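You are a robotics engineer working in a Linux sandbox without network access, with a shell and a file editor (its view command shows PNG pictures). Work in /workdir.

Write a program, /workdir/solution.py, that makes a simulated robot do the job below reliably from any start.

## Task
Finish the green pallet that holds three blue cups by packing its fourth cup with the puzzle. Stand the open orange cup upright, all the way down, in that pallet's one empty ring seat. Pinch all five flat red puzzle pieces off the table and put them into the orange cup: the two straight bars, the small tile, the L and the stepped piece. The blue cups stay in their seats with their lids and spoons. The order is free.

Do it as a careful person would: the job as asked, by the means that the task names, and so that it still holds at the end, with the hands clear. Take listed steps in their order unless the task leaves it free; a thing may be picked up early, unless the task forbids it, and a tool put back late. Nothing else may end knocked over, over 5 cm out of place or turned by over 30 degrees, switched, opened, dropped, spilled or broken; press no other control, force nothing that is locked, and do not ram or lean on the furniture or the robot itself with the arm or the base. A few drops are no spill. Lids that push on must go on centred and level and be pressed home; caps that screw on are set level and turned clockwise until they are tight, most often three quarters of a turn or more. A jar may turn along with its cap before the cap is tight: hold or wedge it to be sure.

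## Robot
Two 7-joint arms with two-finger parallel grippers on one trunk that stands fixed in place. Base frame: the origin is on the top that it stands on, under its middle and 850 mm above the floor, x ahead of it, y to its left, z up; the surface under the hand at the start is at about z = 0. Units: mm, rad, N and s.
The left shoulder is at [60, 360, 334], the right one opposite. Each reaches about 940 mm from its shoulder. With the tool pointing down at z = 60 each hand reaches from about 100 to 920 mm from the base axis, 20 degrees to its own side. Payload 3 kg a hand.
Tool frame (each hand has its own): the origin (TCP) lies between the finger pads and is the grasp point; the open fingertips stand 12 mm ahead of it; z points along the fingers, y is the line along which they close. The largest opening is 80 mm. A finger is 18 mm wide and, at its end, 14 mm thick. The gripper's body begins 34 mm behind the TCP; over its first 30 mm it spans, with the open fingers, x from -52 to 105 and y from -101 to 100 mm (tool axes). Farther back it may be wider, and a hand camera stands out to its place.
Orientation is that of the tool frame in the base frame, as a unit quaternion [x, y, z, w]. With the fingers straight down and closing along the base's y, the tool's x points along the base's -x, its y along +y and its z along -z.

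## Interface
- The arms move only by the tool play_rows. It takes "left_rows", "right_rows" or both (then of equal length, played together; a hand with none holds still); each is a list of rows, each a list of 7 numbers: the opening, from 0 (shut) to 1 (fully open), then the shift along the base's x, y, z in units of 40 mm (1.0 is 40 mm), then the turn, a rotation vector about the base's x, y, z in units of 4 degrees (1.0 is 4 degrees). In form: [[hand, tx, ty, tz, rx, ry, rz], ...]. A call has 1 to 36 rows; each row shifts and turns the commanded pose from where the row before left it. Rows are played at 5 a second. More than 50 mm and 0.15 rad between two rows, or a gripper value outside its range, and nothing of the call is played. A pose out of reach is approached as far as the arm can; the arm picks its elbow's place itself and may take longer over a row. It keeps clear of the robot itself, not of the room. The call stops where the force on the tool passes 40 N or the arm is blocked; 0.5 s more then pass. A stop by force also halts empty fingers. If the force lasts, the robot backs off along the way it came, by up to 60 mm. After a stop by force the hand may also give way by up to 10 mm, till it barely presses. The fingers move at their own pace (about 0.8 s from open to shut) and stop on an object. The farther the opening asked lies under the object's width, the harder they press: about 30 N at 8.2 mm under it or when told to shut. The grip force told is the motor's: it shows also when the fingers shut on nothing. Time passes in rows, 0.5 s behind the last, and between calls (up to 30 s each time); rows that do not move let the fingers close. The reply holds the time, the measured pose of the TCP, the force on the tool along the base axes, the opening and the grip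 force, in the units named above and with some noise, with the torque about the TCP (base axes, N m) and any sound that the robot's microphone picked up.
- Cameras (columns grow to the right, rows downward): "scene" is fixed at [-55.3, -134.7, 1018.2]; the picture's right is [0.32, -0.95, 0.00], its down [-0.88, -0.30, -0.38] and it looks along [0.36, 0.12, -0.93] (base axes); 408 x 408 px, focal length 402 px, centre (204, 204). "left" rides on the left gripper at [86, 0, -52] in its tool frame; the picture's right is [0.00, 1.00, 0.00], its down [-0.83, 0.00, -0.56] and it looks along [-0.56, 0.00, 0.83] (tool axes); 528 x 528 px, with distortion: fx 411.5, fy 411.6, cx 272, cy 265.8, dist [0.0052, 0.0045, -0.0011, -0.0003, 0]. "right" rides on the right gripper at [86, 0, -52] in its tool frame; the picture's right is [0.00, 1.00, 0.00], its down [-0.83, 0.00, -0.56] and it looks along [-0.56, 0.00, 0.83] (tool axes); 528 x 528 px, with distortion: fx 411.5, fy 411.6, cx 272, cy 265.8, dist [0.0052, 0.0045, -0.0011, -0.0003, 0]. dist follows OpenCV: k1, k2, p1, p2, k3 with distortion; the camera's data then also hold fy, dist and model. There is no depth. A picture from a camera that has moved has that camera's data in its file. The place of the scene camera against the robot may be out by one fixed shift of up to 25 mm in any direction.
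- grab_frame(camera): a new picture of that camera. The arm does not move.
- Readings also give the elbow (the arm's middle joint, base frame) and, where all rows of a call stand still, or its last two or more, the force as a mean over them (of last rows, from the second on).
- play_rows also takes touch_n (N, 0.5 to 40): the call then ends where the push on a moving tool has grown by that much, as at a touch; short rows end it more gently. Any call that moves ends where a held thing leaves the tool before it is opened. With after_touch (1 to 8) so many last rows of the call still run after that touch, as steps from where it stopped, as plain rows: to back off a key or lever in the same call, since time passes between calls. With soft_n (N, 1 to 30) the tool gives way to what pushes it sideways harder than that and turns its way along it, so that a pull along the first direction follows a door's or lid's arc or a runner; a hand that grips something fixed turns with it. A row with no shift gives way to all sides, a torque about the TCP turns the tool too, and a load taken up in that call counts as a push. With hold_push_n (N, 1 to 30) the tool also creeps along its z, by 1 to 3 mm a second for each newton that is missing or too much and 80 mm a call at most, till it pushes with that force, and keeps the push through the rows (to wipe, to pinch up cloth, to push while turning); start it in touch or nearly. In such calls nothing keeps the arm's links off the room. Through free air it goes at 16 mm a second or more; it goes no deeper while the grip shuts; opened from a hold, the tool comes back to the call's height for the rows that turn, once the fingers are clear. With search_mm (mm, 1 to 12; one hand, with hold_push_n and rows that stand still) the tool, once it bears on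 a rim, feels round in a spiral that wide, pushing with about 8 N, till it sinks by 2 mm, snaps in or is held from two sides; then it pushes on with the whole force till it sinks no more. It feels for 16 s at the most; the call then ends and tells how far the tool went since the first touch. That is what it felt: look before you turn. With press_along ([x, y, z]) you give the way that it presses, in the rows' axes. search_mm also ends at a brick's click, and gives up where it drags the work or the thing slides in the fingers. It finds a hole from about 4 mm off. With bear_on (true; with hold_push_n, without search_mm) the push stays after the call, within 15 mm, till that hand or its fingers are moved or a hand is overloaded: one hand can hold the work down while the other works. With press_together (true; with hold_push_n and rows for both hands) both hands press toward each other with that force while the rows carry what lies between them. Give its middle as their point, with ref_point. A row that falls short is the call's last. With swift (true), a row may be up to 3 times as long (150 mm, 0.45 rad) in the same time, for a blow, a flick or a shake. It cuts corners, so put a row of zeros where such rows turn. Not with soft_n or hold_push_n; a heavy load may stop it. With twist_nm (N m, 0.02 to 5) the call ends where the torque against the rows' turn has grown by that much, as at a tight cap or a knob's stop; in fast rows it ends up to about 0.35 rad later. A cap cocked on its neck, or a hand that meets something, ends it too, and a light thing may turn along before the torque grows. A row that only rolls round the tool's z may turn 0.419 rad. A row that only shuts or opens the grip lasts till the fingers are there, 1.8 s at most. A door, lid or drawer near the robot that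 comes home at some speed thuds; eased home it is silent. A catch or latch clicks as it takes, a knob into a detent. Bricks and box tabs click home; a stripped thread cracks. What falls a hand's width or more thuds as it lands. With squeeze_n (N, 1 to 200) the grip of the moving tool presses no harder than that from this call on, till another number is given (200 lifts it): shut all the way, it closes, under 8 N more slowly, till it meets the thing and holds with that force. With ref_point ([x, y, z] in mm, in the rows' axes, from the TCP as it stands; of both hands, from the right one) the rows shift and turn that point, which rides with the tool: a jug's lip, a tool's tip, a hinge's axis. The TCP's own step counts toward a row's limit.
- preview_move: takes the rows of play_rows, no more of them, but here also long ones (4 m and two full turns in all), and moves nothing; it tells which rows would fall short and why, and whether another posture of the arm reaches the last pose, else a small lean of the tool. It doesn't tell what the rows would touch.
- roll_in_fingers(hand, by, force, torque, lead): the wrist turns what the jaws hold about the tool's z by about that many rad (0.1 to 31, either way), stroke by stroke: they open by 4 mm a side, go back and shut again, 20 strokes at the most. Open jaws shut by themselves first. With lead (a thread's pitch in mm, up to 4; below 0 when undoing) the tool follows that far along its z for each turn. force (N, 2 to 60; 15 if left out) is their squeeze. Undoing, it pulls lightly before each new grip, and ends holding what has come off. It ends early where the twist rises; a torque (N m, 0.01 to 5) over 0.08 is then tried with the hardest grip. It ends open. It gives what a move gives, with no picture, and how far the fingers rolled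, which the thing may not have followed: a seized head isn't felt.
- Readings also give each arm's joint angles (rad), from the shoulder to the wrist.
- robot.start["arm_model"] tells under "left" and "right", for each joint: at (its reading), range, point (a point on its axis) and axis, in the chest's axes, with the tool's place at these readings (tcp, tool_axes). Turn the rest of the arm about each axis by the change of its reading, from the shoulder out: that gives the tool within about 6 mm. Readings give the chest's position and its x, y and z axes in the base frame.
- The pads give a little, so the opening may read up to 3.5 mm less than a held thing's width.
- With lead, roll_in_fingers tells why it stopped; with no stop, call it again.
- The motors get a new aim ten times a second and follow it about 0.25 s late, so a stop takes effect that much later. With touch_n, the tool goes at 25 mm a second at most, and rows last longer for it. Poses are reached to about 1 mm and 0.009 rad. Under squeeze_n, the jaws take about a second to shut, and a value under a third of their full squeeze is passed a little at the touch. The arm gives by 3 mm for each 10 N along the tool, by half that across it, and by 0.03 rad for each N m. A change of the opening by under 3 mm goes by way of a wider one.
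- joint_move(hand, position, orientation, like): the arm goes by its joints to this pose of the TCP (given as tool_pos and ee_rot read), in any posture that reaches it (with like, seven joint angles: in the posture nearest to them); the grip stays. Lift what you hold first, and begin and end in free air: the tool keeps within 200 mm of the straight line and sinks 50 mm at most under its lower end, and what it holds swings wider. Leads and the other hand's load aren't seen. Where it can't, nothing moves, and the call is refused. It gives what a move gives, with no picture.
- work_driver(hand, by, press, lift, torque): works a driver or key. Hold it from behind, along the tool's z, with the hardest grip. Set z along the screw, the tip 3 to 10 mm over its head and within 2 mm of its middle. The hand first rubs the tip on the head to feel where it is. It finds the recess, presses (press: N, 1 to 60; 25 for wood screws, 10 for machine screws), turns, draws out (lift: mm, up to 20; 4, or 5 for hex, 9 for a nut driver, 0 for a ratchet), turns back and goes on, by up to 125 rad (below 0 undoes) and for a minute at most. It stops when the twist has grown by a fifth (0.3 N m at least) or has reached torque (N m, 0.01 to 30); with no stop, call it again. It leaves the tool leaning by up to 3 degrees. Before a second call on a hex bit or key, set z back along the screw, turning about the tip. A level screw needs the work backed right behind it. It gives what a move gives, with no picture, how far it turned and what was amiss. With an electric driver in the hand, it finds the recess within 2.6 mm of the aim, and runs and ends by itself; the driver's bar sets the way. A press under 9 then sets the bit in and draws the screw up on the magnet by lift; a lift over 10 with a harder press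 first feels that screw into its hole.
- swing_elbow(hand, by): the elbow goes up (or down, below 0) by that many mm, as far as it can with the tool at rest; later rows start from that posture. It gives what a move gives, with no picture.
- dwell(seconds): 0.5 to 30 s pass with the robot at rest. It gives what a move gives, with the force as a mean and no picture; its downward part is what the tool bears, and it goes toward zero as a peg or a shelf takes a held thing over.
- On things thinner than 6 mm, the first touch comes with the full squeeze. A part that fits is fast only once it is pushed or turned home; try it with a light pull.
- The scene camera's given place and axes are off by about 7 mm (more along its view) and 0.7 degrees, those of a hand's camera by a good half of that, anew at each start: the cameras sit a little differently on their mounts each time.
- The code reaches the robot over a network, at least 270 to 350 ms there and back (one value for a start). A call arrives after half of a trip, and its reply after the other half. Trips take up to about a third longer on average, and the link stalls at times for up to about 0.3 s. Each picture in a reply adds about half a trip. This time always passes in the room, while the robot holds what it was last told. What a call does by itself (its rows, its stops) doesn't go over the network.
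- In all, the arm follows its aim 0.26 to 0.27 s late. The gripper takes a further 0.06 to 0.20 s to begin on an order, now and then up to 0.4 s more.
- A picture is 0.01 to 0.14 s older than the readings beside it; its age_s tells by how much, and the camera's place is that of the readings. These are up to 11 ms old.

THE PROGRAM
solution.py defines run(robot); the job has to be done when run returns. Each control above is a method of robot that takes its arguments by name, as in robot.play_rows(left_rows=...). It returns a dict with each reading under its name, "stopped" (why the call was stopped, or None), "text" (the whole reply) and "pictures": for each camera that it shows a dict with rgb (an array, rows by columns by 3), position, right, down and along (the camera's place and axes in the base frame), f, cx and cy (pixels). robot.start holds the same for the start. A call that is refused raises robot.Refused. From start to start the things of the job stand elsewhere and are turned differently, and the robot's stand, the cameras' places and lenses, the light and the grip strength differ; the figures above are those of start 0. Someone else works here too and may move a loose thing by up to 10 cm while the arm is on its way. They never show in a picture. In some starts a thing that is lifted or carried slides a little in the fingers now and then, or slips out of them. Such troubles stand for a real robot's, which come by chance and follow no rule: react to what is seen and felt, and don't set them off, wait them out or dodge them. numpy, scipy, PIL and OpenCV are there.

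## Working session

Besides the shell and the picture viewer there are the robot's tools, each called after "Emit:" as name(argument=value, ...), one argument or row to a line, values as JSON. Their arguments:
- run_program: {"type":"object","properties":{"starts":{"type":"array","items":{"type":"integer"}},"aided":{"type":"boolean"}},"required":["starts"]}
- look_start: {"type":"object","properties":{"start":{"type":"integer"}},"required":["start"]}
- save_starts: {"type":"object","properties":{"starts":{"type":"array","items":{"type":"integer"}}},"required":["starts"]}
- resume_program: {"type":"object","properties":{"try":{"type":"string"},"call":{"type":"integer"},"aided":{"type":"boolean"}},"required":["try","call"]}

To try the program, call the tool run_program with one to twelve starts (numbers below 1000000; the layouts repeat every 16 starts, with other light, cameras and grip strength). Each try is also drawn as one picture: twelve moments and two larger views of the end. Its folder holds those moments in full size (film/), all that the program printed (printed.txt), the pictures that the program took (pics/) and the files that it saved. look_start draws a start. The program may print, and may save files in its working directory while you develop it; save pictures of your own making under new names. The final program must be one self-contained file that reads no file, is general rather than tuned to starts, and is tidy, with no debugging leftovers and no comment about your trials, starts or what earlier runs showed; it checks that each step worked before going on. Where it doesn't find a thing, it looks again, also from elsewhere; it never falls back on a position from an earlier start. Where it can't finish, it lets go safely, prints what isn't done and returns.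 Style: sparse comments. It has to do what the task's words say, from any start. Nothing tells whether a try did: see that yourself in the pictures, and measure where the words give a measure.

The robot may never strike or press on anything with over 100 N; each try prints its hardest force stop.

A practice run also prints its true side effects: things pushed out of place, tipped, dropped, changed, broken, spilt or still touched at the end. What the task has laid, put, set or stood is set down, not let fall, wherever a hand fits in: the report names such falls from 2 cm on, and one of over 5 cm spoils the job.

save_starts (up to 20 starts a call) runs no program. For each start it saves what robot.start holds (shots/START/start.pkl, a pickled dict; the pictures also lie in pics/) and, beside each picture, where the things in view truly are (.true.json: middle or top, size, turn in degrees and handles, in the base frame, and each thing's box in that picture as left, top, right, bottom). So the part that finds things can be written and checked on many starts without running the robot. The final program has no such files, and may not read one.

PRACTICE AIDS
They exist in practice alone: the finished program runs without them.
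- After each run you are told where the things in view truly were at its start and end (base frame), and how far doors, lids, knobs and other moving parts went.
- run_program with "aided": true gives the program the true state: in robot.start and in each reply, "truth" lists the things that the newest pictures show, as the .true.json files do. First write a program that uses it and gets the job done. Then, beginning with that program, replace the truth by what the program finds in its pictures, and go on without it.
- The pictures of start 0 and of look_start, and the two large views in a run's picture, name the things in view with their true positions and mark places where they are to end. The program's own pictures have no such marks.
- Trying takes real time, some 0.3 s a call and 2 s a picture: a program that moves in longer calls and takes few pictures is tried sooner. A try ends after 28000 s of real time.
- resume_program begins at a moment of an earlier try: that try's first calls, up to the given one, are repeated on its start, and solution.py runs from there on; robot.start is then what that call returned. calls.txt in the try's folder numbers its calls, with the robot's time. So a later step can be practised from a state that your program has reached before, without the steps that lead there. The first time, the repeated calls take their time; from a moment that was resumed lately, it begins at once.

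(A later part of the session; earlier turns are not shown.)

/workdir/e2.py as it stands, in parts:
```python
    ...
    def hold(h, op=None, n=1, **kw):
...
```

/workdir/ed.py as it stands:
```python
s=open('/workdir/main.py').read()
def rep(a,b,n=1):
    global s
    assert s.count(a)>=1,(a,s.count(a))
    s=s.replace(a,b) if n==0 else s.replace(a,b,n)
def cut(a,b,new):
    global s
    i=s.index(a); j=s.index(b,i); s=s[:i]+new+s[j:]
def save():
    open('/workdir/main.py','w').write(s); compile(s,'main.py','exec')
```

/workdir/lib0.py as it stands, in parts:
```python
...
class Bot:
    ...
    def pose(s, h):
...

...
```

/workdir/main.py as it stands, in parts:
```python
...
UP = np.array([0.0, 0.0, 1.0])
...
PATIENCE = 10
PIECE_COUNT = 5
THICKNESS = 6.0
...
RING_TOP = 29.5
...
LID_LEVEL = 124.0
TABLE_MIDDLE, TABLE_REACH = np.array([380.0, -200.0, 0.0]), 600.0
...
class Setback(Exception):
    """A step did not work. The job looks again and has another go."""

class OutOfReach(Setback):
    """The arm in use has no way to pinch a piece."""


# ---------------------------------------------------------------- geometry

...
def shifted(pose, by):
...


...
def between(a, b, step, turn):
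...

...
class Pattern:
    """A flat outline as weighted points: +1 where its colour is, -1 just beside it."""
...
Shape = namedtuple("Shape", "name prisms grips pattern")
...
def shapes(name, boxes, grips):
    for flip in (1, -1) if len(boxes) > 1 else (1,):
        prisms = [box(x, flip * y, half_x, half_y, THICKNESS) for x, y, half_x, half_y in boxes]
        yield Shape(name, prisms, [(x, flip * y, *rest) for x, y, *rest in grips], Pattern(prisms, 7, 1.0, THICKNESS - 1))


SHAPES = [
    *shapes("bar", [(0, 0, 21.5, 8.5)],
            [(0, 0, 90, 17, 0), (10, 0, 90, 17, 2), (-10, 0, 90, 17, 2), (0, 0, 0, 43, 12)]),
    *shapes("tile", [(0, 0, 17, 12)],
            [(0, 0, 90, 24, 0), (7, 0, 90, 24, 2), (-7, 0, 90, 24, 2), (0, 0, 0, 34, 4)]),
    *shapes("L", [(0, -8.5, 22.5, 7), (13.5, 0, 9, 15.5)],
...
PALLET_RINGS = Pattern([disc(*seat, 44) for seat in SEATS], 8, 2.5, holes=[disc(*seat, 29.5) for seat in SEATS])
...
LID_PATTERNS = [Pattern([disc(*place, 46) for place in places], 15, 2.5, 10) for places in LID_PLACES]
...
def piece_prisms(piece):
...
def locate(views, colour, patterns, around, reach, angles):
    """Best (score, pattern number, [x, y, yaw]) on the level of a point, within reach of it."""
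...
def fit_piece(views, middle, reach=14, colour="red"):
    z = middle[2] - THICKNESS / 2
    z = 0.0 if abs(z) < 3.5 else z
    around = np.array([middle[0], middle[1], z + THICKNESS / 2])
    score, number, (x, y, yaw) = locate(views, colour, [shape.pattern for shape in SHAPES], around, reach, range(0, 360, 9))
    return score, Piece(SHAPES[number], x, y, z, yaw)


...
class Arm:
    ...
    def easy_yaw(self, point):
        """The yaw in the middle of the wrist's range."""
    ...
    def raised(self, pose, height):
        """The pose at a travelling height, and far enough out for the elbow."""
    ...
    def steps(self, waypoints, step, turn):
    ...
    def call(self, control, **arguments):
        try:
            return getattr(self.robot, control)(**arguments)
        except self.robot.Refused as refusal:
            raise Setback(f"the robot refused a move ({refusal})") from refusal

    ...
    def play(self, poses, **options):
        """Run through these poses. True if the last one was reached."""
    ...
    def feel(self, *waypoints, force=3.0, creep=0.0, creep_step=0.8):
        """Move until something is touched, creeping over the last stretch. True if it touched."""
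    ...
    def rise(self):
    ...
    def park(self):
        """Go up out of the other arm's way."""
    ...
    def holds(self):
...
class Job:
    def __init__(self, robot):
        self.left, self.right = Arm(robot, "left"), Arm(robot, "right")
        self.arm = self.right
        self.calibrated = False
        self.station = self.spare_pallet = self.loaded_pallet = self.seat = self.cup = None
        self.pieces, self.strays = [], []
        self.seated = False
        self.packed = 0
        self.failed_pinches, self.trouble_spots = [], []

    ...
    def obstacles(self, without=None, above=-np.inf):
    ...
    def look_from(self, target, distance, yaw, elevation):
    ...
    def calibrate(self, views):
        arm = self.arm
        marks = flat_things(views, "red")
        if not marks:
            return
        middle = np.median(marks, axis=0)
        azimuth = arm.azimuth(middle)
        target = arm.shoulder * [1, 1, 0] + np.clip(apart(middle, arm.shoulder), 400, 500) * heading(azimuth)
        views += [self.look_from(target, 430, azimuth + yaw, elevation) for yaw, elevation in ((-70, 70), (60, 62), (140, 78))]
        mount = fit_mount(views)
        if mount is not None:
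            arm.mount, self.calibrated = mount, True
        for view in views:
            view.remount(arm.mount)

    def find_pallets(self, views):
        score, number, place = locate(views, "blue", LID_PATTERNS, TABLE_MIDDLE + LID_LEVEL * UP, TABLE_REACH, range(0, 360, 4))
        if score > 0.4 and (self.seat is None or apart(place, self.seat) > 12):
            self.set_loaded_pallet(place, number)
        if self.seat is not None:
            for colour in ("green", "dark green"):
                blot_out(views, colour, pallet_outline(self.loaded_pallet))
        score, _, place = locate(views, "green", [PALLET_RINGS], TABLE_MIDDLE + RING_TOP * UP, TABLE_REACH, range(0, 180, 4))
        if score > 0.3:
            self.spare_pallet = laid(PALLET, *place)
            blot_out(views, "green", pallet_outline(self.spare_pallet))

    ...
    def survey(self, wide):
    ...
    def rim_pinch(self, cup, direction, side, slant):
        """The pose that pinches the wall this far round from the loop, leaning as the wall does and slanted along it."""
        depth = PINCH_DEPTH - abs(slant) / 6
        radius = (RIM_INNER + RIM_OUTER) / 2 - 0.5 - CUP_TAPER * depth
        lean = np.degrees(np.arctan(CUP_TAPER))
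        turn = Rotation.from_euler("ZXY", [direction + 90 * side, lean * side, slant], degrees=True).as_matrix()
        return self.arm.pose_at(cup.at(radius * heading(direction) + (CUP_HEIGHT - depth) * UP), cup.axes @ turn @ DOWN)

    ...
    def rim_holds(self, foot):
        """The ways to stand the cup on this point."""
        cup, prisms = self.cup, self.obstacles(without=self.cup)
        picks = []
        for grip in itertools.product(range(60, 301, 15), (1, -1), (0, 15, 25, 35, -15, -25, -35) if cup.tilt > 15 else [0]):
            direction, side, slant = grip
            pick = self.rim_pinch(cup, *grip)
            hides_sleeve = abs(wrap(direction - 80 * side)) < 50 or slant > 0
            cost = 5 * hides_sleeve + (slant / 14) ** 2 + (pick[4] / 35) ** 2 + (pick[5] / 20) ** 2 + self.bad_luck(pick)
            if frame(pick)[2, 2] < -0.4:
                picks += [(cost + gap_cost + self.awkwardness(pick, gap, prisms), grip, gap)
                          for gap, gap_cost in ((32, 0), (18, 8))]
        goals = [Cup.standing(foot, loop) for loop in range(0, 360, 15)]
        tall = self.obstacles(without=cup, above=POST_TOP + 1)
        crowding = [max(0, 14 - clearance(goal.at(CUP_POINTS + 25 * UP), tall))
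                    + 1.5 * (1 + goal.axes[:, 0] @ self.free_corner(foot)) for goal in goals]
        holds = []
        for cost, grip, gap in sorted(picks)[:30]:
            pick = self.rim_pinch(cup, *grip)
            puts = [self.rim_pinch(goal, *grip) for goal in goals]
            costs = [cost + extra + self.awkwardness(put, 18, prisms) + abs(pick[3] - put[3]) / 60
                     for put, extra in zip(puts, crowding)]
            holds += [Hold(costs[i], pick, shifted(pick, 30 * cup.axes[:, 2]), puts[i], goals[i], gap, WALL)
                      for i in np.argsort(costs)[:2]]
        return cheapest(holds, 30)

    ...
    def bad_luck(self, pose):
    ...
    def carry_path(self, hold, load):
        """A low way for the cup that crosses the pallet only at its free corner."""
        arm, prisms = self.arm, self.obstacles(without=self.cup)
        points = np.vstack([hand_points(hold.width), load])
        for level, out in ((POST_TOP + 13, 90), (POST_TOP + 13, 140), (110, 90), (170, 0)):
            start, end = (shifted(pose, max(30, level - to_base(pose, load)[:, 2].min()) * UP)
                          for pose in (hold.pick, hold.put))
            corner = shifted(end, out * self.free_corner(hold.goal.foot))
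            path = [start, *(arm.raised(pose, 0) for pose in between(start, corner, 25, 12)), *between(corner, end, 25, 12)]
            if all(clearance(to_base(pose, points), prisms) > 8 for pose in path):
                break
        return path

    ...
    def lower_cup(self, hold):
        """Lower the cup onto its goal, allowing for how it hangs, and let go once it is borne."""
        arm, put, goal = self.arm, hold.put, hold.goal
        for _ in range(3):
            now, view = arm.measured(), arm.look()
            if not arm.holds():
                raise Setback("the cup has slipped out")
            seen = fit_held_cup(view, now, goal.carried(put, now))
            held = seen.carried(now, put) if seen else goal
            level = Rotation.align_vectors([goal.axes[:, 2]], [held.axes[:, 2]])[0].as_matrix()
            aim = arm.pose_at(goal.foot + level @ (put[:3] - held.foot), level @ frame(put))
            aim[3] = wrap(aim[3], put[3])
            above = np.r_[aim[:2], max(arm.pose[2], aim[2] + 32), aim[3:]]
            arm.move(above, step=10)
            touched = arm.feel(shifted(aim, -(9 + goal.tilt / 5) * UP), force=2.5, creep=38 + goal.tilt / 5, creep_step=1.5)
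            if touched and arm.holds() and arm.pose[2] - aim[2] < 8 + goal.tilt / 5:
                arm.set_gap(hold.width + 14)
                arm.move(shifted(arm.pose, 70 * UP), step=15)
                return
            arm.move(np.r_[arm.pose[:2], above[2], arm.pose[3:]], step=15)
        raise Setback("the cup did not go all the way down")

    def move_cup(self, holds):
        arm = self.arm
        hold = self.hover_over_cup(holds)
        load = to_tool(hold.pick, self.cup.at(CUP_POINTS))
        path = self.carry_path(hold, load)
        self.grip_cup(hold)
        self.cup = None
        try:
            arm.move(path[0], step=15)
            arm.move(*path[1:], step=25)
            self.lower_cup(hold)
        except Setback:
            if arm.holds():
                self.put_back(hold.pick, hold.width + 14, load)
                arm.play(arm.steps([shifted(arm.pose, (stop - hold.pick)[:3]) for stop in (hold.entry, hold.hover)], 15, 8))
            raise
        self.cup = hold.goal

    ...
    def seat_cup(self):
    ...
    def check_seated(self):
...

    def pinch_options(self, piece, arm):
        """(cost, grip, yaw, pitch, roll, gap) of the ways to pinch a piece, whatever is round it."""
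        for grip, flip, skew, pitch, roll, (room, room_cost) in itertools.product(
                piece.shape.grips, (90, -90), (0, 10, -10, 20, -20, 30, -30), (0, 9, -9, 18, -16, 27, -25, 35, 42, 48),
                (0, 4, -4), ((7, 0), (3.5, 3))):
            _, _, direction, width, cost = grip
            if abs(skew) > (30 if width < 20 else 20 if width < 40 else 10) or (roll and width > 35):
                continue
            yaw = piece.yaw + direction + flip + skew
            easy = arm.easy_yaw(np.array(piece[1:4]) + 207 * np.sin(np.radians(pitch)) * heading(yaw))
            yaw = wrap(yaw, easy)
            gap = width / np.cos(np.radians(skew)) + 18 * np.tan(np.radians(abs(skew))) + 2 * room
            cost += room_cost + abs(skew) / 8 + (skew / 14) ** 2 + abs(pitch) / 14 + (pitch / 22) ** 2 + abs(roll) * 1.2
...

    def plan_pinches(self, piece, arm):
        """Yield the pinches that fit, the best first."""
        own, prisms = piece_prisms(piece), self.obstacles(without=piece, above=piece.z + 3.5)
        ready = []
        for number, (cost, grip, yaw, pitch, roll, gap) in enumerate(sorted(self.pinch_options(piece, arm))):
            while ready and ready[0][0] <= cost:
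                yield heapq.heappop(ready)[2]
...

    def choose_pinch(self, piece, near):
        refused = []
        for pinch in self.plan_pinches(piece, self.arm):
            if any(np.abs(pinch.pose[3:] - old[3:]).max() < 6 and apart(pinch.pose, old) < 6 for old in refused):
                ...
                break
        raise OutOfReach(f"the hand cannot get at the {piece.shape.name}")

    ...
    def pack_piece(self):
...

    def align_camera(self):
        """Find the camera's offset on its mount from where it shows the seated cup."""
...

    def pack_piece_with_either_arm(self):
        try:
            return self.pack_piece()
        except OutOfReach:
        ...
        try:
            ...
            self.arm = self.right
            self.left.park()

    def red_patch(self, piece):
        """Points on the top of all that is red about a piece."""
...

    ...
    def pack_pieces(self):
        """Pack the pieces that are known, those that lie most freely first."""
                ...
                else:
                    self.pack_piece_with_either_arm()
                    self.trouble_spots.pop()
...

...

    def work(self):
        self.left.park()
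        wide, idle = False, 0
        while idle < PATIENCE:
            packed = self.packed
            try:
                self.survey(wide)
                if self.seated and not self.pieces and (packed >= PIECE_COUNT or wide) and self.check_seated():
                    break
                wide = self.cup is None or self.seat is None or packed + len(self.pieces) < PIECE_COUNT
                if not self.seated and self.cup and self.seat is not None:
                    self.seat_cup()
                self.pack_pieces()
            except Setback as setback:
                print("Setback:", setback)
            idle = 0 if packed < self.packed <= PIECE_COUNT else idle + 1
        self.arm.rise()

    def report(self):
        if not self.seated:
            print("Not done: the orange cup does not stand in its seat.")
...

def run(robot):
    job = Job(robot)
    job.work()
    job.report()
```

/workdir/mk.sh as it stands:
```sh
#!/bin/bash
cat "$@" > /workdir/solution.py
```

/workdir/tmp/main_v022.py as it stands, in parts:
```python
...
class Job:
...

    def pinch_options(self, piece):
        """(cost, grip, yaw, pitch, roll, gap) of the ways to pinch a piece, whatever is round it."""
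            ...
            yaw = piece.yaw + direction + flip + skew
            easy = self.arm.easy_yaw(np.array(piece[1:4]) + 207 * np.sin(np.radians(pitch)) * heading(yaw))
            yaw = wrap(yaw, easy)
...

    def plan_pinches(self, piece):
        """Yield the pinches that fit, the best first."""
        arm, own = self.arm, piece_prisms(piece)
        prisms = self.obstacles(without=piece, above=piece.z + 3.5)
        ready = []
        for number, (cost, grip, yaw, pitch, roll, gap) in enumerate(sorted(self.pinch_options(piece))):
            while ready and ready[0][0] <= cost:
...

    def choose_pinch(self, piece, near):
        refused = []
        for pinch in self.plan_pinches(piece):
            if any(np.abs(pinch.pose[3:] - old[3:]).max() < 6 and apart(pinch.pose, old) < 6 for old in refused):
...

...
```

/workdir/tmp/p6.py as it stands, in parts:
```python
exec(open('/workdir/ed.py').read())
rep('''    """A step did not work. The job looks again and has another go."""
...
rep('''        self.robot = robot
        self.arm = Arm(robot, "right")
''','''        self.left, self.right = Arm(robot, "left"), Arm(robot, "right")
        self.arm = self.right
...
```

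```bash
cd /workdir; cp main.py tmp/main_v024.py; for s in 613 610 615; do echo == $s; grep -E 'MOVE TO|left the tool|!! |align_camera \(|choose_pinch \(\) ->|put_in_cup \(' runs/024_start$s/log.txt | grep -v -E '!! (put_in_cup|pick_piece) a move ended early \(stopped' | sed -E 's/ F \[.*gap/ gap/; s/ q \[.*STOP/ /; s/\), \(\[.*//' | cut -c1-135; done
```

```text
== 613
[ 54   150s  240r]    choose_pinch () -> (Pinch([ 361.14 -305.53   12.     73.97    0.      0.  ] gap 31.0 w 17.0
[ 67   189s  282r]    put_in_cup () -> None cpu 1.9
[ 68   189s  283r]    choose_pinch () -> (Pinch([ 259.88 -141.16   13.26  127.52    9.      0.  ] gap 43.0 w 29.0
[ 81   223s  321r]    put_in_cup () -> None cpu 2.1
[ 82   223s  323r]    choose_pinch () -> (Pinch([ 624.27 -162.52   12.     64.73    0.      0.  ] gap 31.0 w 17.0
[ 90   247s  346r] play r 26  [415.5  86.4 159.5] [95.8  0.2 -0.5] gap 0.0  stopped in row 19 (right hand): the held thing left the too
[ 91   248s  347r] !! choose_pinch the hand cannot get at the L
[ 95   259s  357r]    align_camera () -> None cpu 0.4
[ 99   259s  361r]    choose_pinch () -> (Pinch([ 208.88 -299.5    12.   -166.69    0.      0.  ] gap 45.0 w 31.0
[110   283s  379r] MOVE TO r 140
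[118   302s  396r]    choose_pinch () -> (Pinch([ 112.33 -194.45   14.94    5.82   42.      0.  ] gap 41.5 w 24.0
[131   339s  442r]    put_in_cup () -> None cpu 1.4
[153   376s  497r]    choose_pinch () -> (Pinch([471.43   1.39  12.    89.98   0.     0.  ] gap 31.0 w 17.0
[161   411s  523r] play r 16  [423.   64.5 127.5] [96.2  0.3  0. ] gap 0.0  stopped in row 8 (right hand): the held thing left the tool
[163   413s  526r]    choose_pinch () -> (Pinch([ 204.16 -297.64   14.99   13.25   35.      0.  ] gap 45.0 w 31.0
[170   433s  543r] play r 5  [ 231.8 -288.7   64.4] [13.1 35.1 -0.2] gap 0.0  stopped in row 5 (right hand): the held thing left the to
[192   467s  598r]    choose_pinch () -> (Pinch([473.51   1.05  14.02  89.99 -16.     0.  ] gap 31.0 w 17.0
[205   515s  637r]    put_in_cup () -> None cpu 1.6
[247   602s  733r]    choose_pinch () -> (Pinch([ 190.84 -309.13   14.94   14.91   42.      0.  ] gap 28.0 w 14.0
[273   658s  803r]    choose_pinch () -> (Pinch([ 222.54 -375.11   14.94   37.64   42.      0.  ] gap 53.5 w 31.0
[281   693s  829r] play r 31  [ 318.7 -283.4  107.4] [43.6 38.4  0. ] gap 0.0  stopped in row 7 (right hand): the held thing left the t
[303   728s  877r]    choose_pinch () -> (Pinch([ 294.25 -322.7    14.19   14.25   18.      0.  ] gap 28.0 w 14.0
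[311   761s  899r] play r 27  [323.2  44.  161. ] [53.8  5.1 -0.4] gap 0.0  stopped in row 20 (right hand): the held thing left the too
[332   793s  947r]    choose_pinch () -> (Pinch([346.81  -5.44  12.    49.34   0.     0.  ] gap 28.0 w 14.0
[345   836s  984r]    put_in_cup () -> None cpu 1.9
== 610
[ 51   144s  227r]    choose_pinch () -> (Pinch([ 365.06 -311.35   12.      2.57    0.      0.  ] gap 28.0 w 14.0
[ 64   184s  270r]    put_in_cup () -> None cpu 2.5
[ 65   184s  270r]    choose_pinch () -> (Pinch([ 407.91 -184.42   12.    132.76    0.      0.  ] gap 31.0 w 17.0
[ 78   220s  313r]    put_in_cup () -> None cpu 2.0
[ 79   220s  314r]    choose_pinch () -> (Pinch([ 575.71 -352.59   12.    100.22    0.      0.  ] gap 38.0 w 24.0
[ 81   226s  321r] !! choose_pinch the hand cannot get at the stepped piece
[ 84   238s  330r]    align_camera () -> None cpu 0.5
[ 85   238s  331r]    choose_pinch () -> (Pinch([ 203.79 -217.81   12.    -72.21    0.      0.  ] gap 29.0 w 15.0
[ 92   257s  346r] MOVE TO r 140
[101   268s  362r]    choose_pinch () -> (Pinch([ 393.63 -425.41   14.78  -15.5    27.      0.  ] gap 38.6 w 17.0
[111   300s  392r] !! put_in_cup a move ended early (None)
[148   367s  476r]    choose_pinch () -> (Pinch([ 587.1  -264.65   12.    109.91    0.      0.  ] gap 38.0 w 24.0
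[158   392s  503r] !! put_in_cup a move ended early (None)
[203   406s  554r] !! choose_pinch the hand cannot get at the stepped piece
[206   430s  563r]    align_camera () -> None cpu 0.8
[209   430s  566r]    choose_pinch () -> (Pinch([ 198.51 -246.67   14.02  -85.11  -16.      0.  ] gap 46.6 w 29.0
[216   450s  582r] play l 4  [ 198.3 -233.6   60. ] [-85.1 -16.4   0. ] gap 0.0  stopped in row 4 (left hand): the held thing left the 
[221   464s  593r]    choose_pinch () -> (Pinch([ 379.18 -421.38   12.      4.75    0.      0.  ] gap 38.6 w 17.0
[229   489s  618r] play r 35  [420.9 -54.9 147.9] [42.5  0.  -0.1] gap 0.0  stopped in row 22 (right hand): the held thing left the too
[250   520s  665r]    choose_pinch () -> (Pinch([ 411.35 -136.21   12.     33.55    0.      0.  ] gap 31.0 w 17.0
[263   564s  704r]    put_in_cup () -> None cpu 1.4
[264   564s  705r]    choose_pinch () -> (Pinch([ 586.52 -266.48   12.    -70.32    0.      0.  ] gap 38.0 w 24.0
[277   601s  749r]    put_in_cup () -> None cpu 1.7
[312   671s  835r]    choose_pinch () -> (Pinch([ 212.96 -232.92   14.99  108.21   35.      0.  ] gap 43.0 w 29.0
[320   702s  853r] play r 5  [ 203.3 -204.9   65.6] [108.1  34.7  -0. ] gap 0.0  stopped in row 5 (right hand): the held thing left the
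[373   812s  989r]    choose_pinch () -> (Pinch([ 266.99 -210.61   14.78  106.44   27.      0.  ] gap 43.0 w 29.0
[386   855s 1028r]    put_in_cup () -> None cpu 2.2
== 615
[ 56   154s  236r]    choose_pinch () -> (Pinch([ 486.15 -233.16   12.     63.39    0.      0.  ] gap 31.0 w 17.0
[ 70   192s  275r]    put_in_cup () -> None cpu 1.9
[ 71   192s  276r]    choose_pinch () -> (Pinch([564.17 -22.78  12.    88.02   0.     0.  ] gap 31.0 w 17.0
[ 84   225s  314r]    put_in_cup () -> None cpu 1.6
[ 85   225s  315r]    choose_pinch () -> (Pinch([ 572.17 -291.53   12.    129.91    0.      0.  ] gap 43.0 w 29.0
[100   263s  355r]    put_in_cup () -> None cpu 1.8
[101   263s  357r]    choose_pinch () -> (Pinch([ 316.42 -358.16   13.26  -31.03    9.      0.  ] gap 41.5 w 24.0
[114   302s  393r]    put_in_cup () -> None cpu 1.3
[114   302s  393r] !! choose_pinch the hand cannot get at the L
[117   312s  402r]    align_camera () -> None cpu 0.7
[122   312s  406r]    choose_pinch () -> (Pinch([ 209.71 -325.52   13.26 -149.85   -9.      0.  ] gap 45.0 w 31.0
[133   336s  431r] MOVE TO r 140
[159   388s  499r]    choose_pinch () -> (Pinch([ 208.23 -324.27   14.94   29.68   42.      0.  ] gap 45.0 w 31.0
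[174   435s  542r]    put_in_cup () -> None cpu 1.9
```

```bash
cd /workdir; awk '{n=substr($0,2,3)+0} n>=81 && n<=114' runs/024_start610/log.txt | grep -v -E 'locate|>>|release_point|grab' | sed -E 's/ F \[[^]]*\]//; s/\), \(\[.*//' | cut -c1-250 | cut -c1-5,19-
```

```text
[ 81     fit_piece () -> (0.00, Piece(bar 550.7 -377.6 0.0 yaw 351.0)) cpu 1.3
[ 81  !! choose_pinch the hand cannot get at the stepped piece
[ 82  play r 21  [ 260.8 -380.6  787.9] [-0.1 -0.2 -0.1] gap 38.4 q [-0.93 -0.55  0.28  1.2   0.23  2.46 -0.5 ] 
[ 83  play l 17  [452.6 232.3 242.6] [-18.1  14.3   0. ] gap 79.7 q [ 0.5  -0.14 -0.18  2.44 -0.03  1.09  0.02] 
[ 84     fit_rim () -> (0.95, [450.85 232.71 131.93]) cpu 0.4
[ 84     align_camera () -> None cpu 0.5
[ 85  preview every row is in reach
[ 85     choose_pinch () -> (Pinch([ 203.79 -217.81   12.    -72.21    0.      0.  ] gap 29.0 w 15.0
[ 86  play l 16  [ 202.5 -219.8   61.3] [-72.    0.1  -0.1] gap 28.5 q [ 1.11  0.59  0.21  2.02 -0.22  0.56  0.22] 
[ 87     fit_piece () -> (0.87, Piece(stepped piece 202.3 -233.9 0.0 yaw 288.4)) cpu 1.6
[ 88  play l 17 {'touch_n': 3.0} [ 204.1 -217.1   15.7] [-72.   -0.1  -0.1] gap 28.5 q [ 1.13  0.69  0.18  2.   -0.25  0.48  0.24] 
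[ 89  play l 3 {'touch_n': 3.0} [ 204.2 -217.3   13. ] [-72.   -0.1  -0.1] gap 28.5 q [ 1.13  0.69  0.18  2.   -0.25  0.47  0.24] 
[ 90  play l 3 {'squeeze_n': 25.0} [ 204.1 -217.3   12.9] [-72.   -0.1  -0.1] gap 14.2 q [ 1.13  0.69  0.18  2.   -0.25  0.47  0.24] 
[ 91  play l 1  [ 203.9 -216.9   21.2] [-72.    0.1  -0.1] gap 14.2 q [ 1.12  0.67  0.19  2.   -0.25  0.49  0.24] 
[ 92  play l 4  [ 203.7 -216.8   63.6] [-72.5  -0.1  -0.1] gap 14.2 q [ 1.1   0.58  0.22  2.04 -0.23  0.55  0.21] 
[ 92     pick_piece () -> [ 204.19 -217.31   13.1   -72.06   -0.05   -0.07] cpu 0.0
[ 92  MOVE TO r 140
[ 93  play l 4  [ 198.9 -221.5   62.7] [-72.5  -0.1  -0.1] gap 14.2 q [ 1.11  0.58  0.22  2.02 -0.23  0.56  0.22] 
[ 94  play l 3  [ 198.9 -221.5   62.7] [-72.5  -0.1  -0.1] gap 14.2 q [ 1.11  0.58  0.22  2.02 -0.23  0.55  0.22] 
[ 95  play l 32 {'touch_n': 2.5} [ 198.8 -222.6   62.7] [-72.5  -0.1  -0.1] gap 14.2 q [ 1.11  0.59  0.22  2.02 -0.23  0.56  0.22] 
[ 96  play l 3  [ 198.8 -222.6   62.7] [-72.5  -0.1  -0.1] gap 14.2 q [ 1.11  0.59  0.22  2.02 -0.23  0.56  0.22] 
[ 97  play l 3 {'squeeze_n': 25.0} [ 198.8 -222.6   62.6] [-72.5  -0.1  -0.1] gap 29.3 q [ 1.11  0.59  0.22  2.02 -0.23  0.56  0.22] 
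[ 98  play l 4  [ 200.1 -222.   117.3] [-72.5   0.1   0.1] gap 29.3 q [ 1.01  0.48  0.33  2.03 -0.25  0.67  0.24] 
[ 99  play l 24  [ 200.  -219.3  177.9] [-72.4   0.1   0.1] gap 29.3 q [ 0.9   0.38  0.46  2.03 -0.23  0.78  0.23] 
[100  play l 3  [ 199.7 -219.4  178. ] [-72.5   0.1   0.1] gap 29.3 q [ 0.9   0.38  0.46  2.03 -0.23  0.79  0.23] 
[101  preview every row is in reach
[101     choose_pinch () -> (Pinch([ 393.63 -425.41   14.78  -15.5    27.      0.  ] gap 38.6 w 17.0
[102  play r 20  [ 413.3 -432.9   67.1] [-15.2  27.1   0.2] gap 38.4 q [-1.18  0.43  0.9   2.5  -0.41  0.91  0.36] 
[103  play r 3  [ 413.3 -432.9   67.1] [-15.2  27.1   0.2] gap 38.4 q [-1.18  0.43  0.9   2.5  -0.41  0.91  0.36] 
[104     fit_piece () -> (0.92, Piece(bar 385.5 -419.2 0.0 yaw 324.4)) cpu 1.6
[105  play r 19 {'touch_n': 3.0} [ 394.4 -424.9   19.2] [-15.2  27.1   0.2] gap 38.4 q [-1.08  0.54  0.76  2.52 -0.54  0.79  0.45] 
[106  play r 4 {'touch_n': 3.0} [ 395.4 -425.3   15.9] [-15.2  27.2   0.2] gap 38.4 q [-1.07  0.55  0.74  2.52 -0.55  0.79  0.45] 
[107  play r 3 {'squeeze_n': 25.0} [ 394.9 -425.4   15.9] [-15.7  27.1   0.2] gap 16.4 q [-1.07  0.55  0.74  2.52 -0.55  0.79  0.46] 
[108  play r 1  [ 394.9 -425.2   23. ] [-15.7  27.1   0.2] gap 16.4 q [-1.1   0.53  0.78  2.52 -0.54  0.81  0.45] 
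[109  play r 5  [ 415.5 -431.    67. ] [-15.6  26.8  -0.1] gap 16.4 q [-1.16  0.43  0.89  2.49 -0.41  0.9   0.37] 
[109     pick_piece () -> [ 394.82 -425.26   15.84  -15.45   27.12    0.19] cpu 0.0
[109     over_cup () -> [453.2  235.33 186.5   51.57   0.     0.  ] cpu 0.5
[110  play r 35  [436.4 -66.7 145.8] [21.1 12.2  0.2] gap 16.4 q [-0.7   0.88  1.38  2.26 -0.88  1.15  0.9 ] 
[111  play r 3  [436.4 -66.9 145.9] [21.  12.2  0. ] gap 16.4 q [-0.7   0.88  1.38  2.26 -0.88  1.15  0.9 ] 
[111  !! put_in_cup a move ended early (None)
[112  play r 21  [ 394.7 -424.5   61.1] [-15.4  26.9  -0.3] gap 16.4 q [-1.59  0.87  1.24  2.51 -0.91  1.16  0.73] 
[113  play r 28 {'touch_n': 2.5} [ 394.9 -425.6   15.7] [-15.4  26.9  -0.3] gap 16.4 q [-1.49  0.93  1.08  2.46 -1.01  1.09  0.77] STOP stopped in row 28 (right hand): the force on the tool changed by as much as was asked; the commanded 
[114  play r 3 {'squeeze_n': 25.0} [ 394.9 -425.5   15.6] [-15.4  26.9  -0.3] gap 38.1 q [-1.49  0.93  1.08  2.46 -1.01  1.09  0.77] 
[114     put_back () -> None cpu 0.0
```

```bash
cd /workdir
f() { awk -v a=$2 -v b=$3 '{n=substr($0,2,3)+0} n>=a && n<=b' runs/024_start$1/log.txt | grep -E 'fit_piece|flat_things|>> survey|!!|drag_piece|left the tool' | grep -v 'a move ended early (stopped' | sed -E 's/ F \[.*//' | cut -c1-5,19-170; }; f 610 277 375; echo; f 613 205 275
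```

```text
[277  >> drag_piece
[288     drag_piece () -> None cpu 1.9
[288  >> survey
[311     flat_things (red) -> ([ 213.08 -227.15    2.  ]) cpu 0.0
[311     fit_piece () -> (0.89, Piece(stepped piece 210.3 -224.8 0.0 yaw 288.2)) cpu 1.5
[311     flat_things (green) -> ([268.87 -85.64   3.  ]) cpu 0.0
[311     fit_piece () -> (0.87, Piece(tile 269.3 -85.1 0.0 yaw 90.0)) cpu 1.4
[315     fit_piece () -> (0.91, Piece(stepped piece 210.0 -225.6 0.0 yaw 288.4)) cpu 1.6
[320  play r 5  [ 203.3 -204.9   65.6] [108.1  34.7  -0. ]
[321  >> survey
[340     flat_things (red) -> ([ 211.26 -224.75    3.  ]) cpu 0.0
[340     fit_piece () -> (0.90, Piece(stepped piece 208.2 -222.4 0.0 yaw 286.7)) cpu 1.5
[340     flat_things (green) -> ([268.92 -85.4    3.  ]) cpu 0.0
[340     fit_piece () -> (0.87, Piece(tile 269.4 -84.9 0.0 yaw 90.1)) cpu 1.2
[340  >> drag_piece
[351     drag_piece () -> None cpu 1.7
[351  >> survey
[372     flat_things (red) -> ([ 267.38 -204.59    3.  ]) cpu 0.0
[372     fit_piece () -> (0.90, Piece(stepped piece 264.4 -201.9 0.0 yaw 286.4)) cpu 1.2
[372     flat_things (green) -> ([268.64 -85.75   3.  ]) cpu 0.0
[372     fit_piece () -> (0.87, Piece(tile 269.1 -85.2 0.0 yaw 90.0)) cpu 1.1
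[375     fit_piece () -> (0.91, Piece(stepped piece 264.5 -202.5 0.0 yaw 286.8)) cpu 1.3

[205  >> drag_piece
[218     drag_piece () -> None cpu 5.5
[218  >> survey
[246     flat_things (red) -> ([ 201.43 -301.18    3.  ]) cpu 0.0
[246     fit_piece () -> (0.90, Piece(L 196.5 -298.8 0.0 yaw 14.9)) cpu 1.1
[246     flat_things (green) -> ([ 146.09 -129.65    3.  ], [ 537.53 -590.06    3.  ]) cpu 0.0
[246     fit_piece () -> (0.86, Piece(tile 146.6 -130.1 0.0 yaw 90.0)) cpu 1.0
[246     fit_piece () -> (0.07, Piece(bar 540.7 -584.3 0.0 yaw 188.9)) cpu 1.0
[250     fit_piece () -> (0.00, Piece(bar 171.5 -323.8 0.0 yaw 351.0)) cpu 1.6
[250  >> survey
[272     flat_things (red) -> ([ 213.23 -382.2     3.  ]) cpu 0.0
[272     fit_piece () -> (0.90, Piece(L 208.2 -380.4 0.0 yaw 17.6)) cpu 1.1
[272     flat_things (green) -> ([ 146.2  -130.09    3.  ], [ 542.67 -581.67    3.  ]) cpu 0.0
[272     fit_piece () -> (0.86, Piece(tile 146.1 -129.6 0.0 yaw 90.0)) cpu 1.5
[272     fit_piece () -> (0.07, Piece(bar 541.5 -588.8 0.0 yaw 336.0)) cpu 1.6
[275     fit_piece () -> (0.92, Piece(L 208.6 -380.4 0.0 yaw 17.5)) cpu 1.5
```

```bash
cd /workdir; for s in 711 714; do grep -E 'over_cup \(|release_point \(|held_piece \(|fit_rim \(|touch_n.: 2.5' runs/024_start$s/log.txt | awk '/over_cup \(\) -> \[/{p=1} p' | grep -E 'over_cup|fit_rim|touch_n' | sed -E 's/ F \[.*gap/ gap/; s/ q \[[^]]*\]//' | cut -c1-5,19-130 | head -15; done
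```

```text
[ 62     over_cup () -> [440.72 212.9  181.56  61.56 -20.     0.  ] cpu 0.8
[ 64     fit_rim () -> (0.78, [450.15 230.36 123.86]) cpu 0.0
[ 65  play r 22 {'touch_n': 2.5} [452.1 234.1 113.1] [ 61.6 -20.   -0.1] gap 16.5 
[ 76     over_cup () -> [447.33 220.22 184.46  71.56 -10.     0.  ] cpu 1.4
[ 78     fit_rim () -> (0.92, [450.69 231.36 123.86]) cpu 0.1
[ 79  play r 16 {'touch_n': 2.5} [449.8 227.6 129.3] [ 71.6 -10.    0.1] gap 28.0 
[ 90     over_cup () -> [437.59 215.31 181.66  51.56 -20.     0.  ] cpu 0.4
[ 92     fit_rim () -> (0.93, [449.35 230.98 123.86]) cpu 0.0
[ 93  play r 20 {'touch_n': 2.5} [449.8 230.4 117.9] [ 51.8 -19.8  -0. ] gap 23.0 
[106     over_cup () -> [446.31 223.22 184.87  61.56 -10.     0.  ] cpu 1.1
[108     fit_rim () -> (0.74, [451.54 231.42 123.86]) cpu 0.0
[109  play r 16 {'touch_n': 2.5} [451.3 230.8 130.3] [ 61.6 -10.1  -0. ] gap 30.2 
[139     over_cup () -> [441.04 213.49 181.8   61.56 -20.     0.  ] cpu 0.5
[141     fit_rim () -> (0.90, [450.04 229.93 123.86]) cpu 0.0
[142  play r 22 {'touch_n': 2.5} [452.1 231.6 112.7] [ 61.7 -20.1   0.1] gap 16.2 
[ 58     over_cup () -> [441.11 109.51 182.57  56.11 -20.     0.  ] cpu 1.3
[ 60     fit_rim () -> (0.74, [452.51 125.32 124.19]) cpu 0.2
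[ 61  play r 18 {'touch_n': 2.5} [451.4 125.9 126.9] [ 56.4 -19.9  -0.1] gap 27.4 
[ 72     over_cup () -> [446.74 117.89 185.25  56.11 -10.     0.  ] cpu 0.9
[ 74     fit_rim () -> (0.78, [452.55 125.86 124.19]) cpu 0.1
[ 75  play r 22 {'touch_n': 2.5} [453.9 128.  110.4] [ 56.1 -10.    0.2] gap 16.3 
[ 86     over_cup () -> [439.77  95.68 177.88  66.11 -20.     0.  ] cpu 1.0
[ 88     fit_rim () -> (0.85, [452.28 124.69 124.19]) cpu 0.0
[ 89  play r 18 {'touch_n': 2.5} [447.8 111.9 121.7] [ 66.2 -20.1  -0.2] gap 13.2 
[100     over_cup () -> [446.74 117.89 185.25  56.11 -10.     0.  ] cpu 0.5
[102     fit_rim () -> (0.60, [451.69 123.77 124.19]) cpu 0.1
[103  play r 21 {'touch_n': 2.5} [452.5 125.1 110.8] [ 56.3 -10.2  -0.2] gap 16.5 
[114     over_cup () -> [437.19 110.67 181.99  46.11 -20.     0.  ] cpu 0.4
[116     fit_rim () -> (0.89, [451.05 123.16 124.19]) cpu 0.0
[117  play r 20 {'touch_n': 2.5} [452.7 123.3 118.5] [ 46.1 -20.4  -0. ] gap 23.3 
```

```bash
cd /workdir; cat > tmp/p7.py <<'E'
exec(open('/workdir/ed.py').read())
rep('''

class OutOfReach(Setback):
    """The arm in use has no way to pinch a piece."""
''','')
rep('raise OutOfReach(','raise Setback(')
cut('    def align_camera(self):','    def red_patch(self','')
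rep('self.pack_piece_with_either_arm()','self.pack_piece()')
rep('''    def pinch_options(self, piece, arm):''','''    def pinch_options(self, piece):''')
rep('''easy = arm.easy_yaw(np.array(piece[1:4])''','''easy = self.arm.easy_yaw(np.array(piece[1:4])''')
rep('''    def plan_pinches(self, piece, arm):
        """Yield the pinches that fit, the best first."""
        own, prisms = piece_prisms(piece), self.obstacles(without=piece, above=piece.z + 3.5)
''','''    def plan_pinches(self, piece):
        """Yield the pinches that fit, the best first."""
        arm, own = self.arm, piece_prisms(piece)
        prisms = self.obstacles(without=piece, above=piece.z + 3.5)
''')
rep('sorted(self.pinch_options(piece, arm))','sorted(self.pinch_options(piece))')
rep('self.plan_pinches(piece, self.arm)','self.plan_pinches(piece)')
rep('''        self.left, self.right = Arm(robot, "left"), Arm(robot, "right")
        self.arm = self.right
''','''        self.arm, self.idle_arm = Arm(robot, "right"), Arm(robot, "left")
''')
rep('self.left.park()','self.idle_arm.park()')
save()
E
python3 tmp/p7.py; diff tmp/main_v022.py main.py | grep -c '^[<>]'; python3 -m pyflakes main.py 2>&1 | head; awk 'length>125' main.py | wc -l; awk 'length>120' main.py | wc -l; grep -c '#' main.py; python3 - <<'E'
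import re
s=open('/workdir/main.py').read()
for n in sorted(set(re.findall(r'^\s*(?:def|class) (\w+)',s,re.M)+re.findall(r'\b([A-Z][A-Z_]{2,})\b',s))):
    if len(re.findall(r'\b'+n+r'\b',s))<2: print('once:',n)
E
grep -n -i -E 'trial|start [0-9]|run [0-9]|layout|debug|earlier' main.py; awk 'length>120{print FILENAME":"FNR": "length}' main.py
```

```text
82
python3.13: No module named pyflakes
2
11
15
once: CHAIN_APPROX_NONE
once: MORPH_CLOSE
once: RETR_EXTERNAL
once: ZXY
once: run
main.py:263: 122
main.py:499: 124
main.py:925: 127
main.py:933: 128
main.py:939: 125
main.py:1005: 121
main.py:1030: 125
main.py:1034: 121
main.py:1080: 124
main.py:1134: 124
main.py:1156: 124
```

```bash
cd /workdir; cat > tmp/p8.py <<'E'
exec(open('/workdir/ed.py').read())
cut('    def work(self):','def run(robot):','''    def work(self):
        """True if a last look finds the cup in its seat and no red piece outside it."""
        wide, idle = False, 0
        while idle < PATIENCE:
            packed = self.packed
            try:
                self.survey(wide)
                if self.seated and not self.pieces and (packed >= PIECE_COUNT or wide) and self.check_seated():
                    return True
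                wide = self.cup is None or self.seat is None or packed + len(self.pieces) < PIECE_COUNT
                if not self.seated and self.cup and self.seat is not None:
                    self.seat_cup()
                self.pack_pieces()
            except Setback as setback:
                print("Setback:", setback)
            idle = 0 if packed < self.packed <= PIECE_COUNT else idle + 1
        return False


''')
s=s[:s.index('def run(robot):')]+'''def run(robot):
    Arm(robot, "left").park()
    job = Job(robot)
    cleared = job.work()
    job.arm.rise()
    if not job.seated:
        print("Not done: the orange cup does not stand in its seat.")
    if job.packed < PIECE_COUNT:
        print(f"Not done: only {job.packed} of {PIECE_COUNT} red pieces were seen going into the cup.")
    elif not cleared:
        print("Not done: a red piece may still lie outside the cup.")
    else:
        print("Done: the cup is seated and holds the five red pieces.")
'''
rep('''        self.arm, self.idle_arm = Arm(robot, "right"), Arm(robot, "left")
''','''        self.arm = Arm(robot, "right")
''')
rep('''        yield Shape(name, prisms, [(x, flip * y, *rest) for x, y, *rest in grips], Pattern(prisms, 7, 1.0, THICKNESS - 1))
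''','''        pattern = Pattern(prisms, 7, 1.0, THICKNESS - 1)
        yield Shape(name, prisms, [(x, flip * y, *rest) for x, y, *rest in grips], pattern)
''')
rep('''    score, number, (x, y, yaw) = locate(views, colour, [shape.pattern for shape in SHAPES], around, reach, range(0, 360, 9))
''','''    patterns = [shape.pattern for shape in SHAPES]
    score, number, (x, y, yaw) = locate(views, colour, patterns, around, reach, range(0, 360, 9))
''')
rep('''        views += [self.look_from(target, 430, azimuth + yaw, elevation) for yaw, elevation in ((-70, 70), (60, 62), (140, 78))]
''','''        views += [self.look_from(target, 430, azimuth + yaw, elevation)
                  for yaw, elevation in ((-70, 70), (60, 62), (140, 78))]
''')
rep('''        score, number, place = locate(views, "blue", LID_PATTERNS, TABLE_MIDDLE + LID_LEVEL * UP, TABLE_REACH, range(0, 360, 4))
''','''        lid_level, ring_level = TABLE_MIDDLE + LID_LEVEL * UP, TABLE_MIDDLE + RING_TOP * UP
        score, number, place = locate(views, "blue", LID_PATTERNS, lid_level, TABLE_REACH, range(0, 360, 4))
''')
rep('''[PALLET_RINGS], TABLE_MIDDLE + RING_TOP * UP, TABLE_REACH''','''[PALLET_RINGS], ring_level, TABLE_REACH''')
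rep('''"""The pose that pinches the wall this far round from the loop, leaning as the wall does and slanted along it."""''',
    '''"""The pose that pinches the wall this far round from the loop, leaning with it and slanted along it."""''')
rep('''        for grip in itertools.product(range(60, 301, 15), (1, -1), (0, 15, 25, 35, -15, -25, -35) if cup.tilt > 15 else [0]):
''','''        slants = (0, 15, 25, 35, -15, -25, -35) if cup.tilt > 15 else (0,)
        for grip in itertools.product(range(60, 301, 15), (1, -1), slants):
''')
rep('''            cost = 5 * hides_sleeve + (slant / 14) ** 2 + (pick[4] / 35) ** 2 + (pick[5] / 20) ** 2 + self.bad_luck(pick)
''','''            cost = (slant / 14) ** 2 + (pick[4] / 35) ** 2 + (pick[5] / 20) ** 2
            cost += 5 * hides_sleeve + self.bad_luck(pick)
''')
rep('''            path = [start, *(arm.raised(pose, 0) for pose in between(start, corner, 25, 12)), *between(corner, end, 25, 12)]
''','''            approach = [arm.raised(pose, 0) for pose in between(start, corner, 25, 12)]
            path = [start, *approach, *between(corner, end, 25, 12)]
''')
rep('''            touched = arm.feel(shifted(aim, -(9 + goal.tilt / 5) * UP), force=2.5, creep=38 + goal.tilt / 5, creep_step=1.5)
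            if touched and arm.holds() and arm.pose[2] - aim[2] < 8 + goal.tilt / 5:
''','''            slack = 8 + goal.tilt / 5
            touched = arm.feel(shifted(aim, -(slack + 1) * UP), force=2.5, creep=slack + 30, creep_step=1.5)
            if touched and arm.holds() and arm.pose[2] - aim[2] < slack:
''')
rep('''                arm.play(arm.steps([shifted(arm.pose, (stop - hold.pick)[:3]) for stop in (hold.entry, hold.hover)], 15, 8))
''','''                way_out = [shifted(arm.pose, (stop - hold.pick)[:3]) for stop in (hold.entry, hold.hover)]
                arm.play(arm.steps(way_out, 15, 8))
''')
save()
E
python3 tmp/p8.py; awk 'length>120{print FILENAME":"FNR": "length}' main.py; ./mk.sh main.py; cp main.py tmp/main_v025.py; wc -l solution.py; python3 -c "
import ast;ast.parse(open('/workdir/solution.py').read()); exec(open('/workdir/solution.py').read()); print([s%16 for s in (502,504,505,506,507,500,501,511,496,499,510,508)])"
```

```text
1480 solution.py
[6, 8, 9, 10, 11, 4, 5, 15, 0, 3, 14, 12]
```

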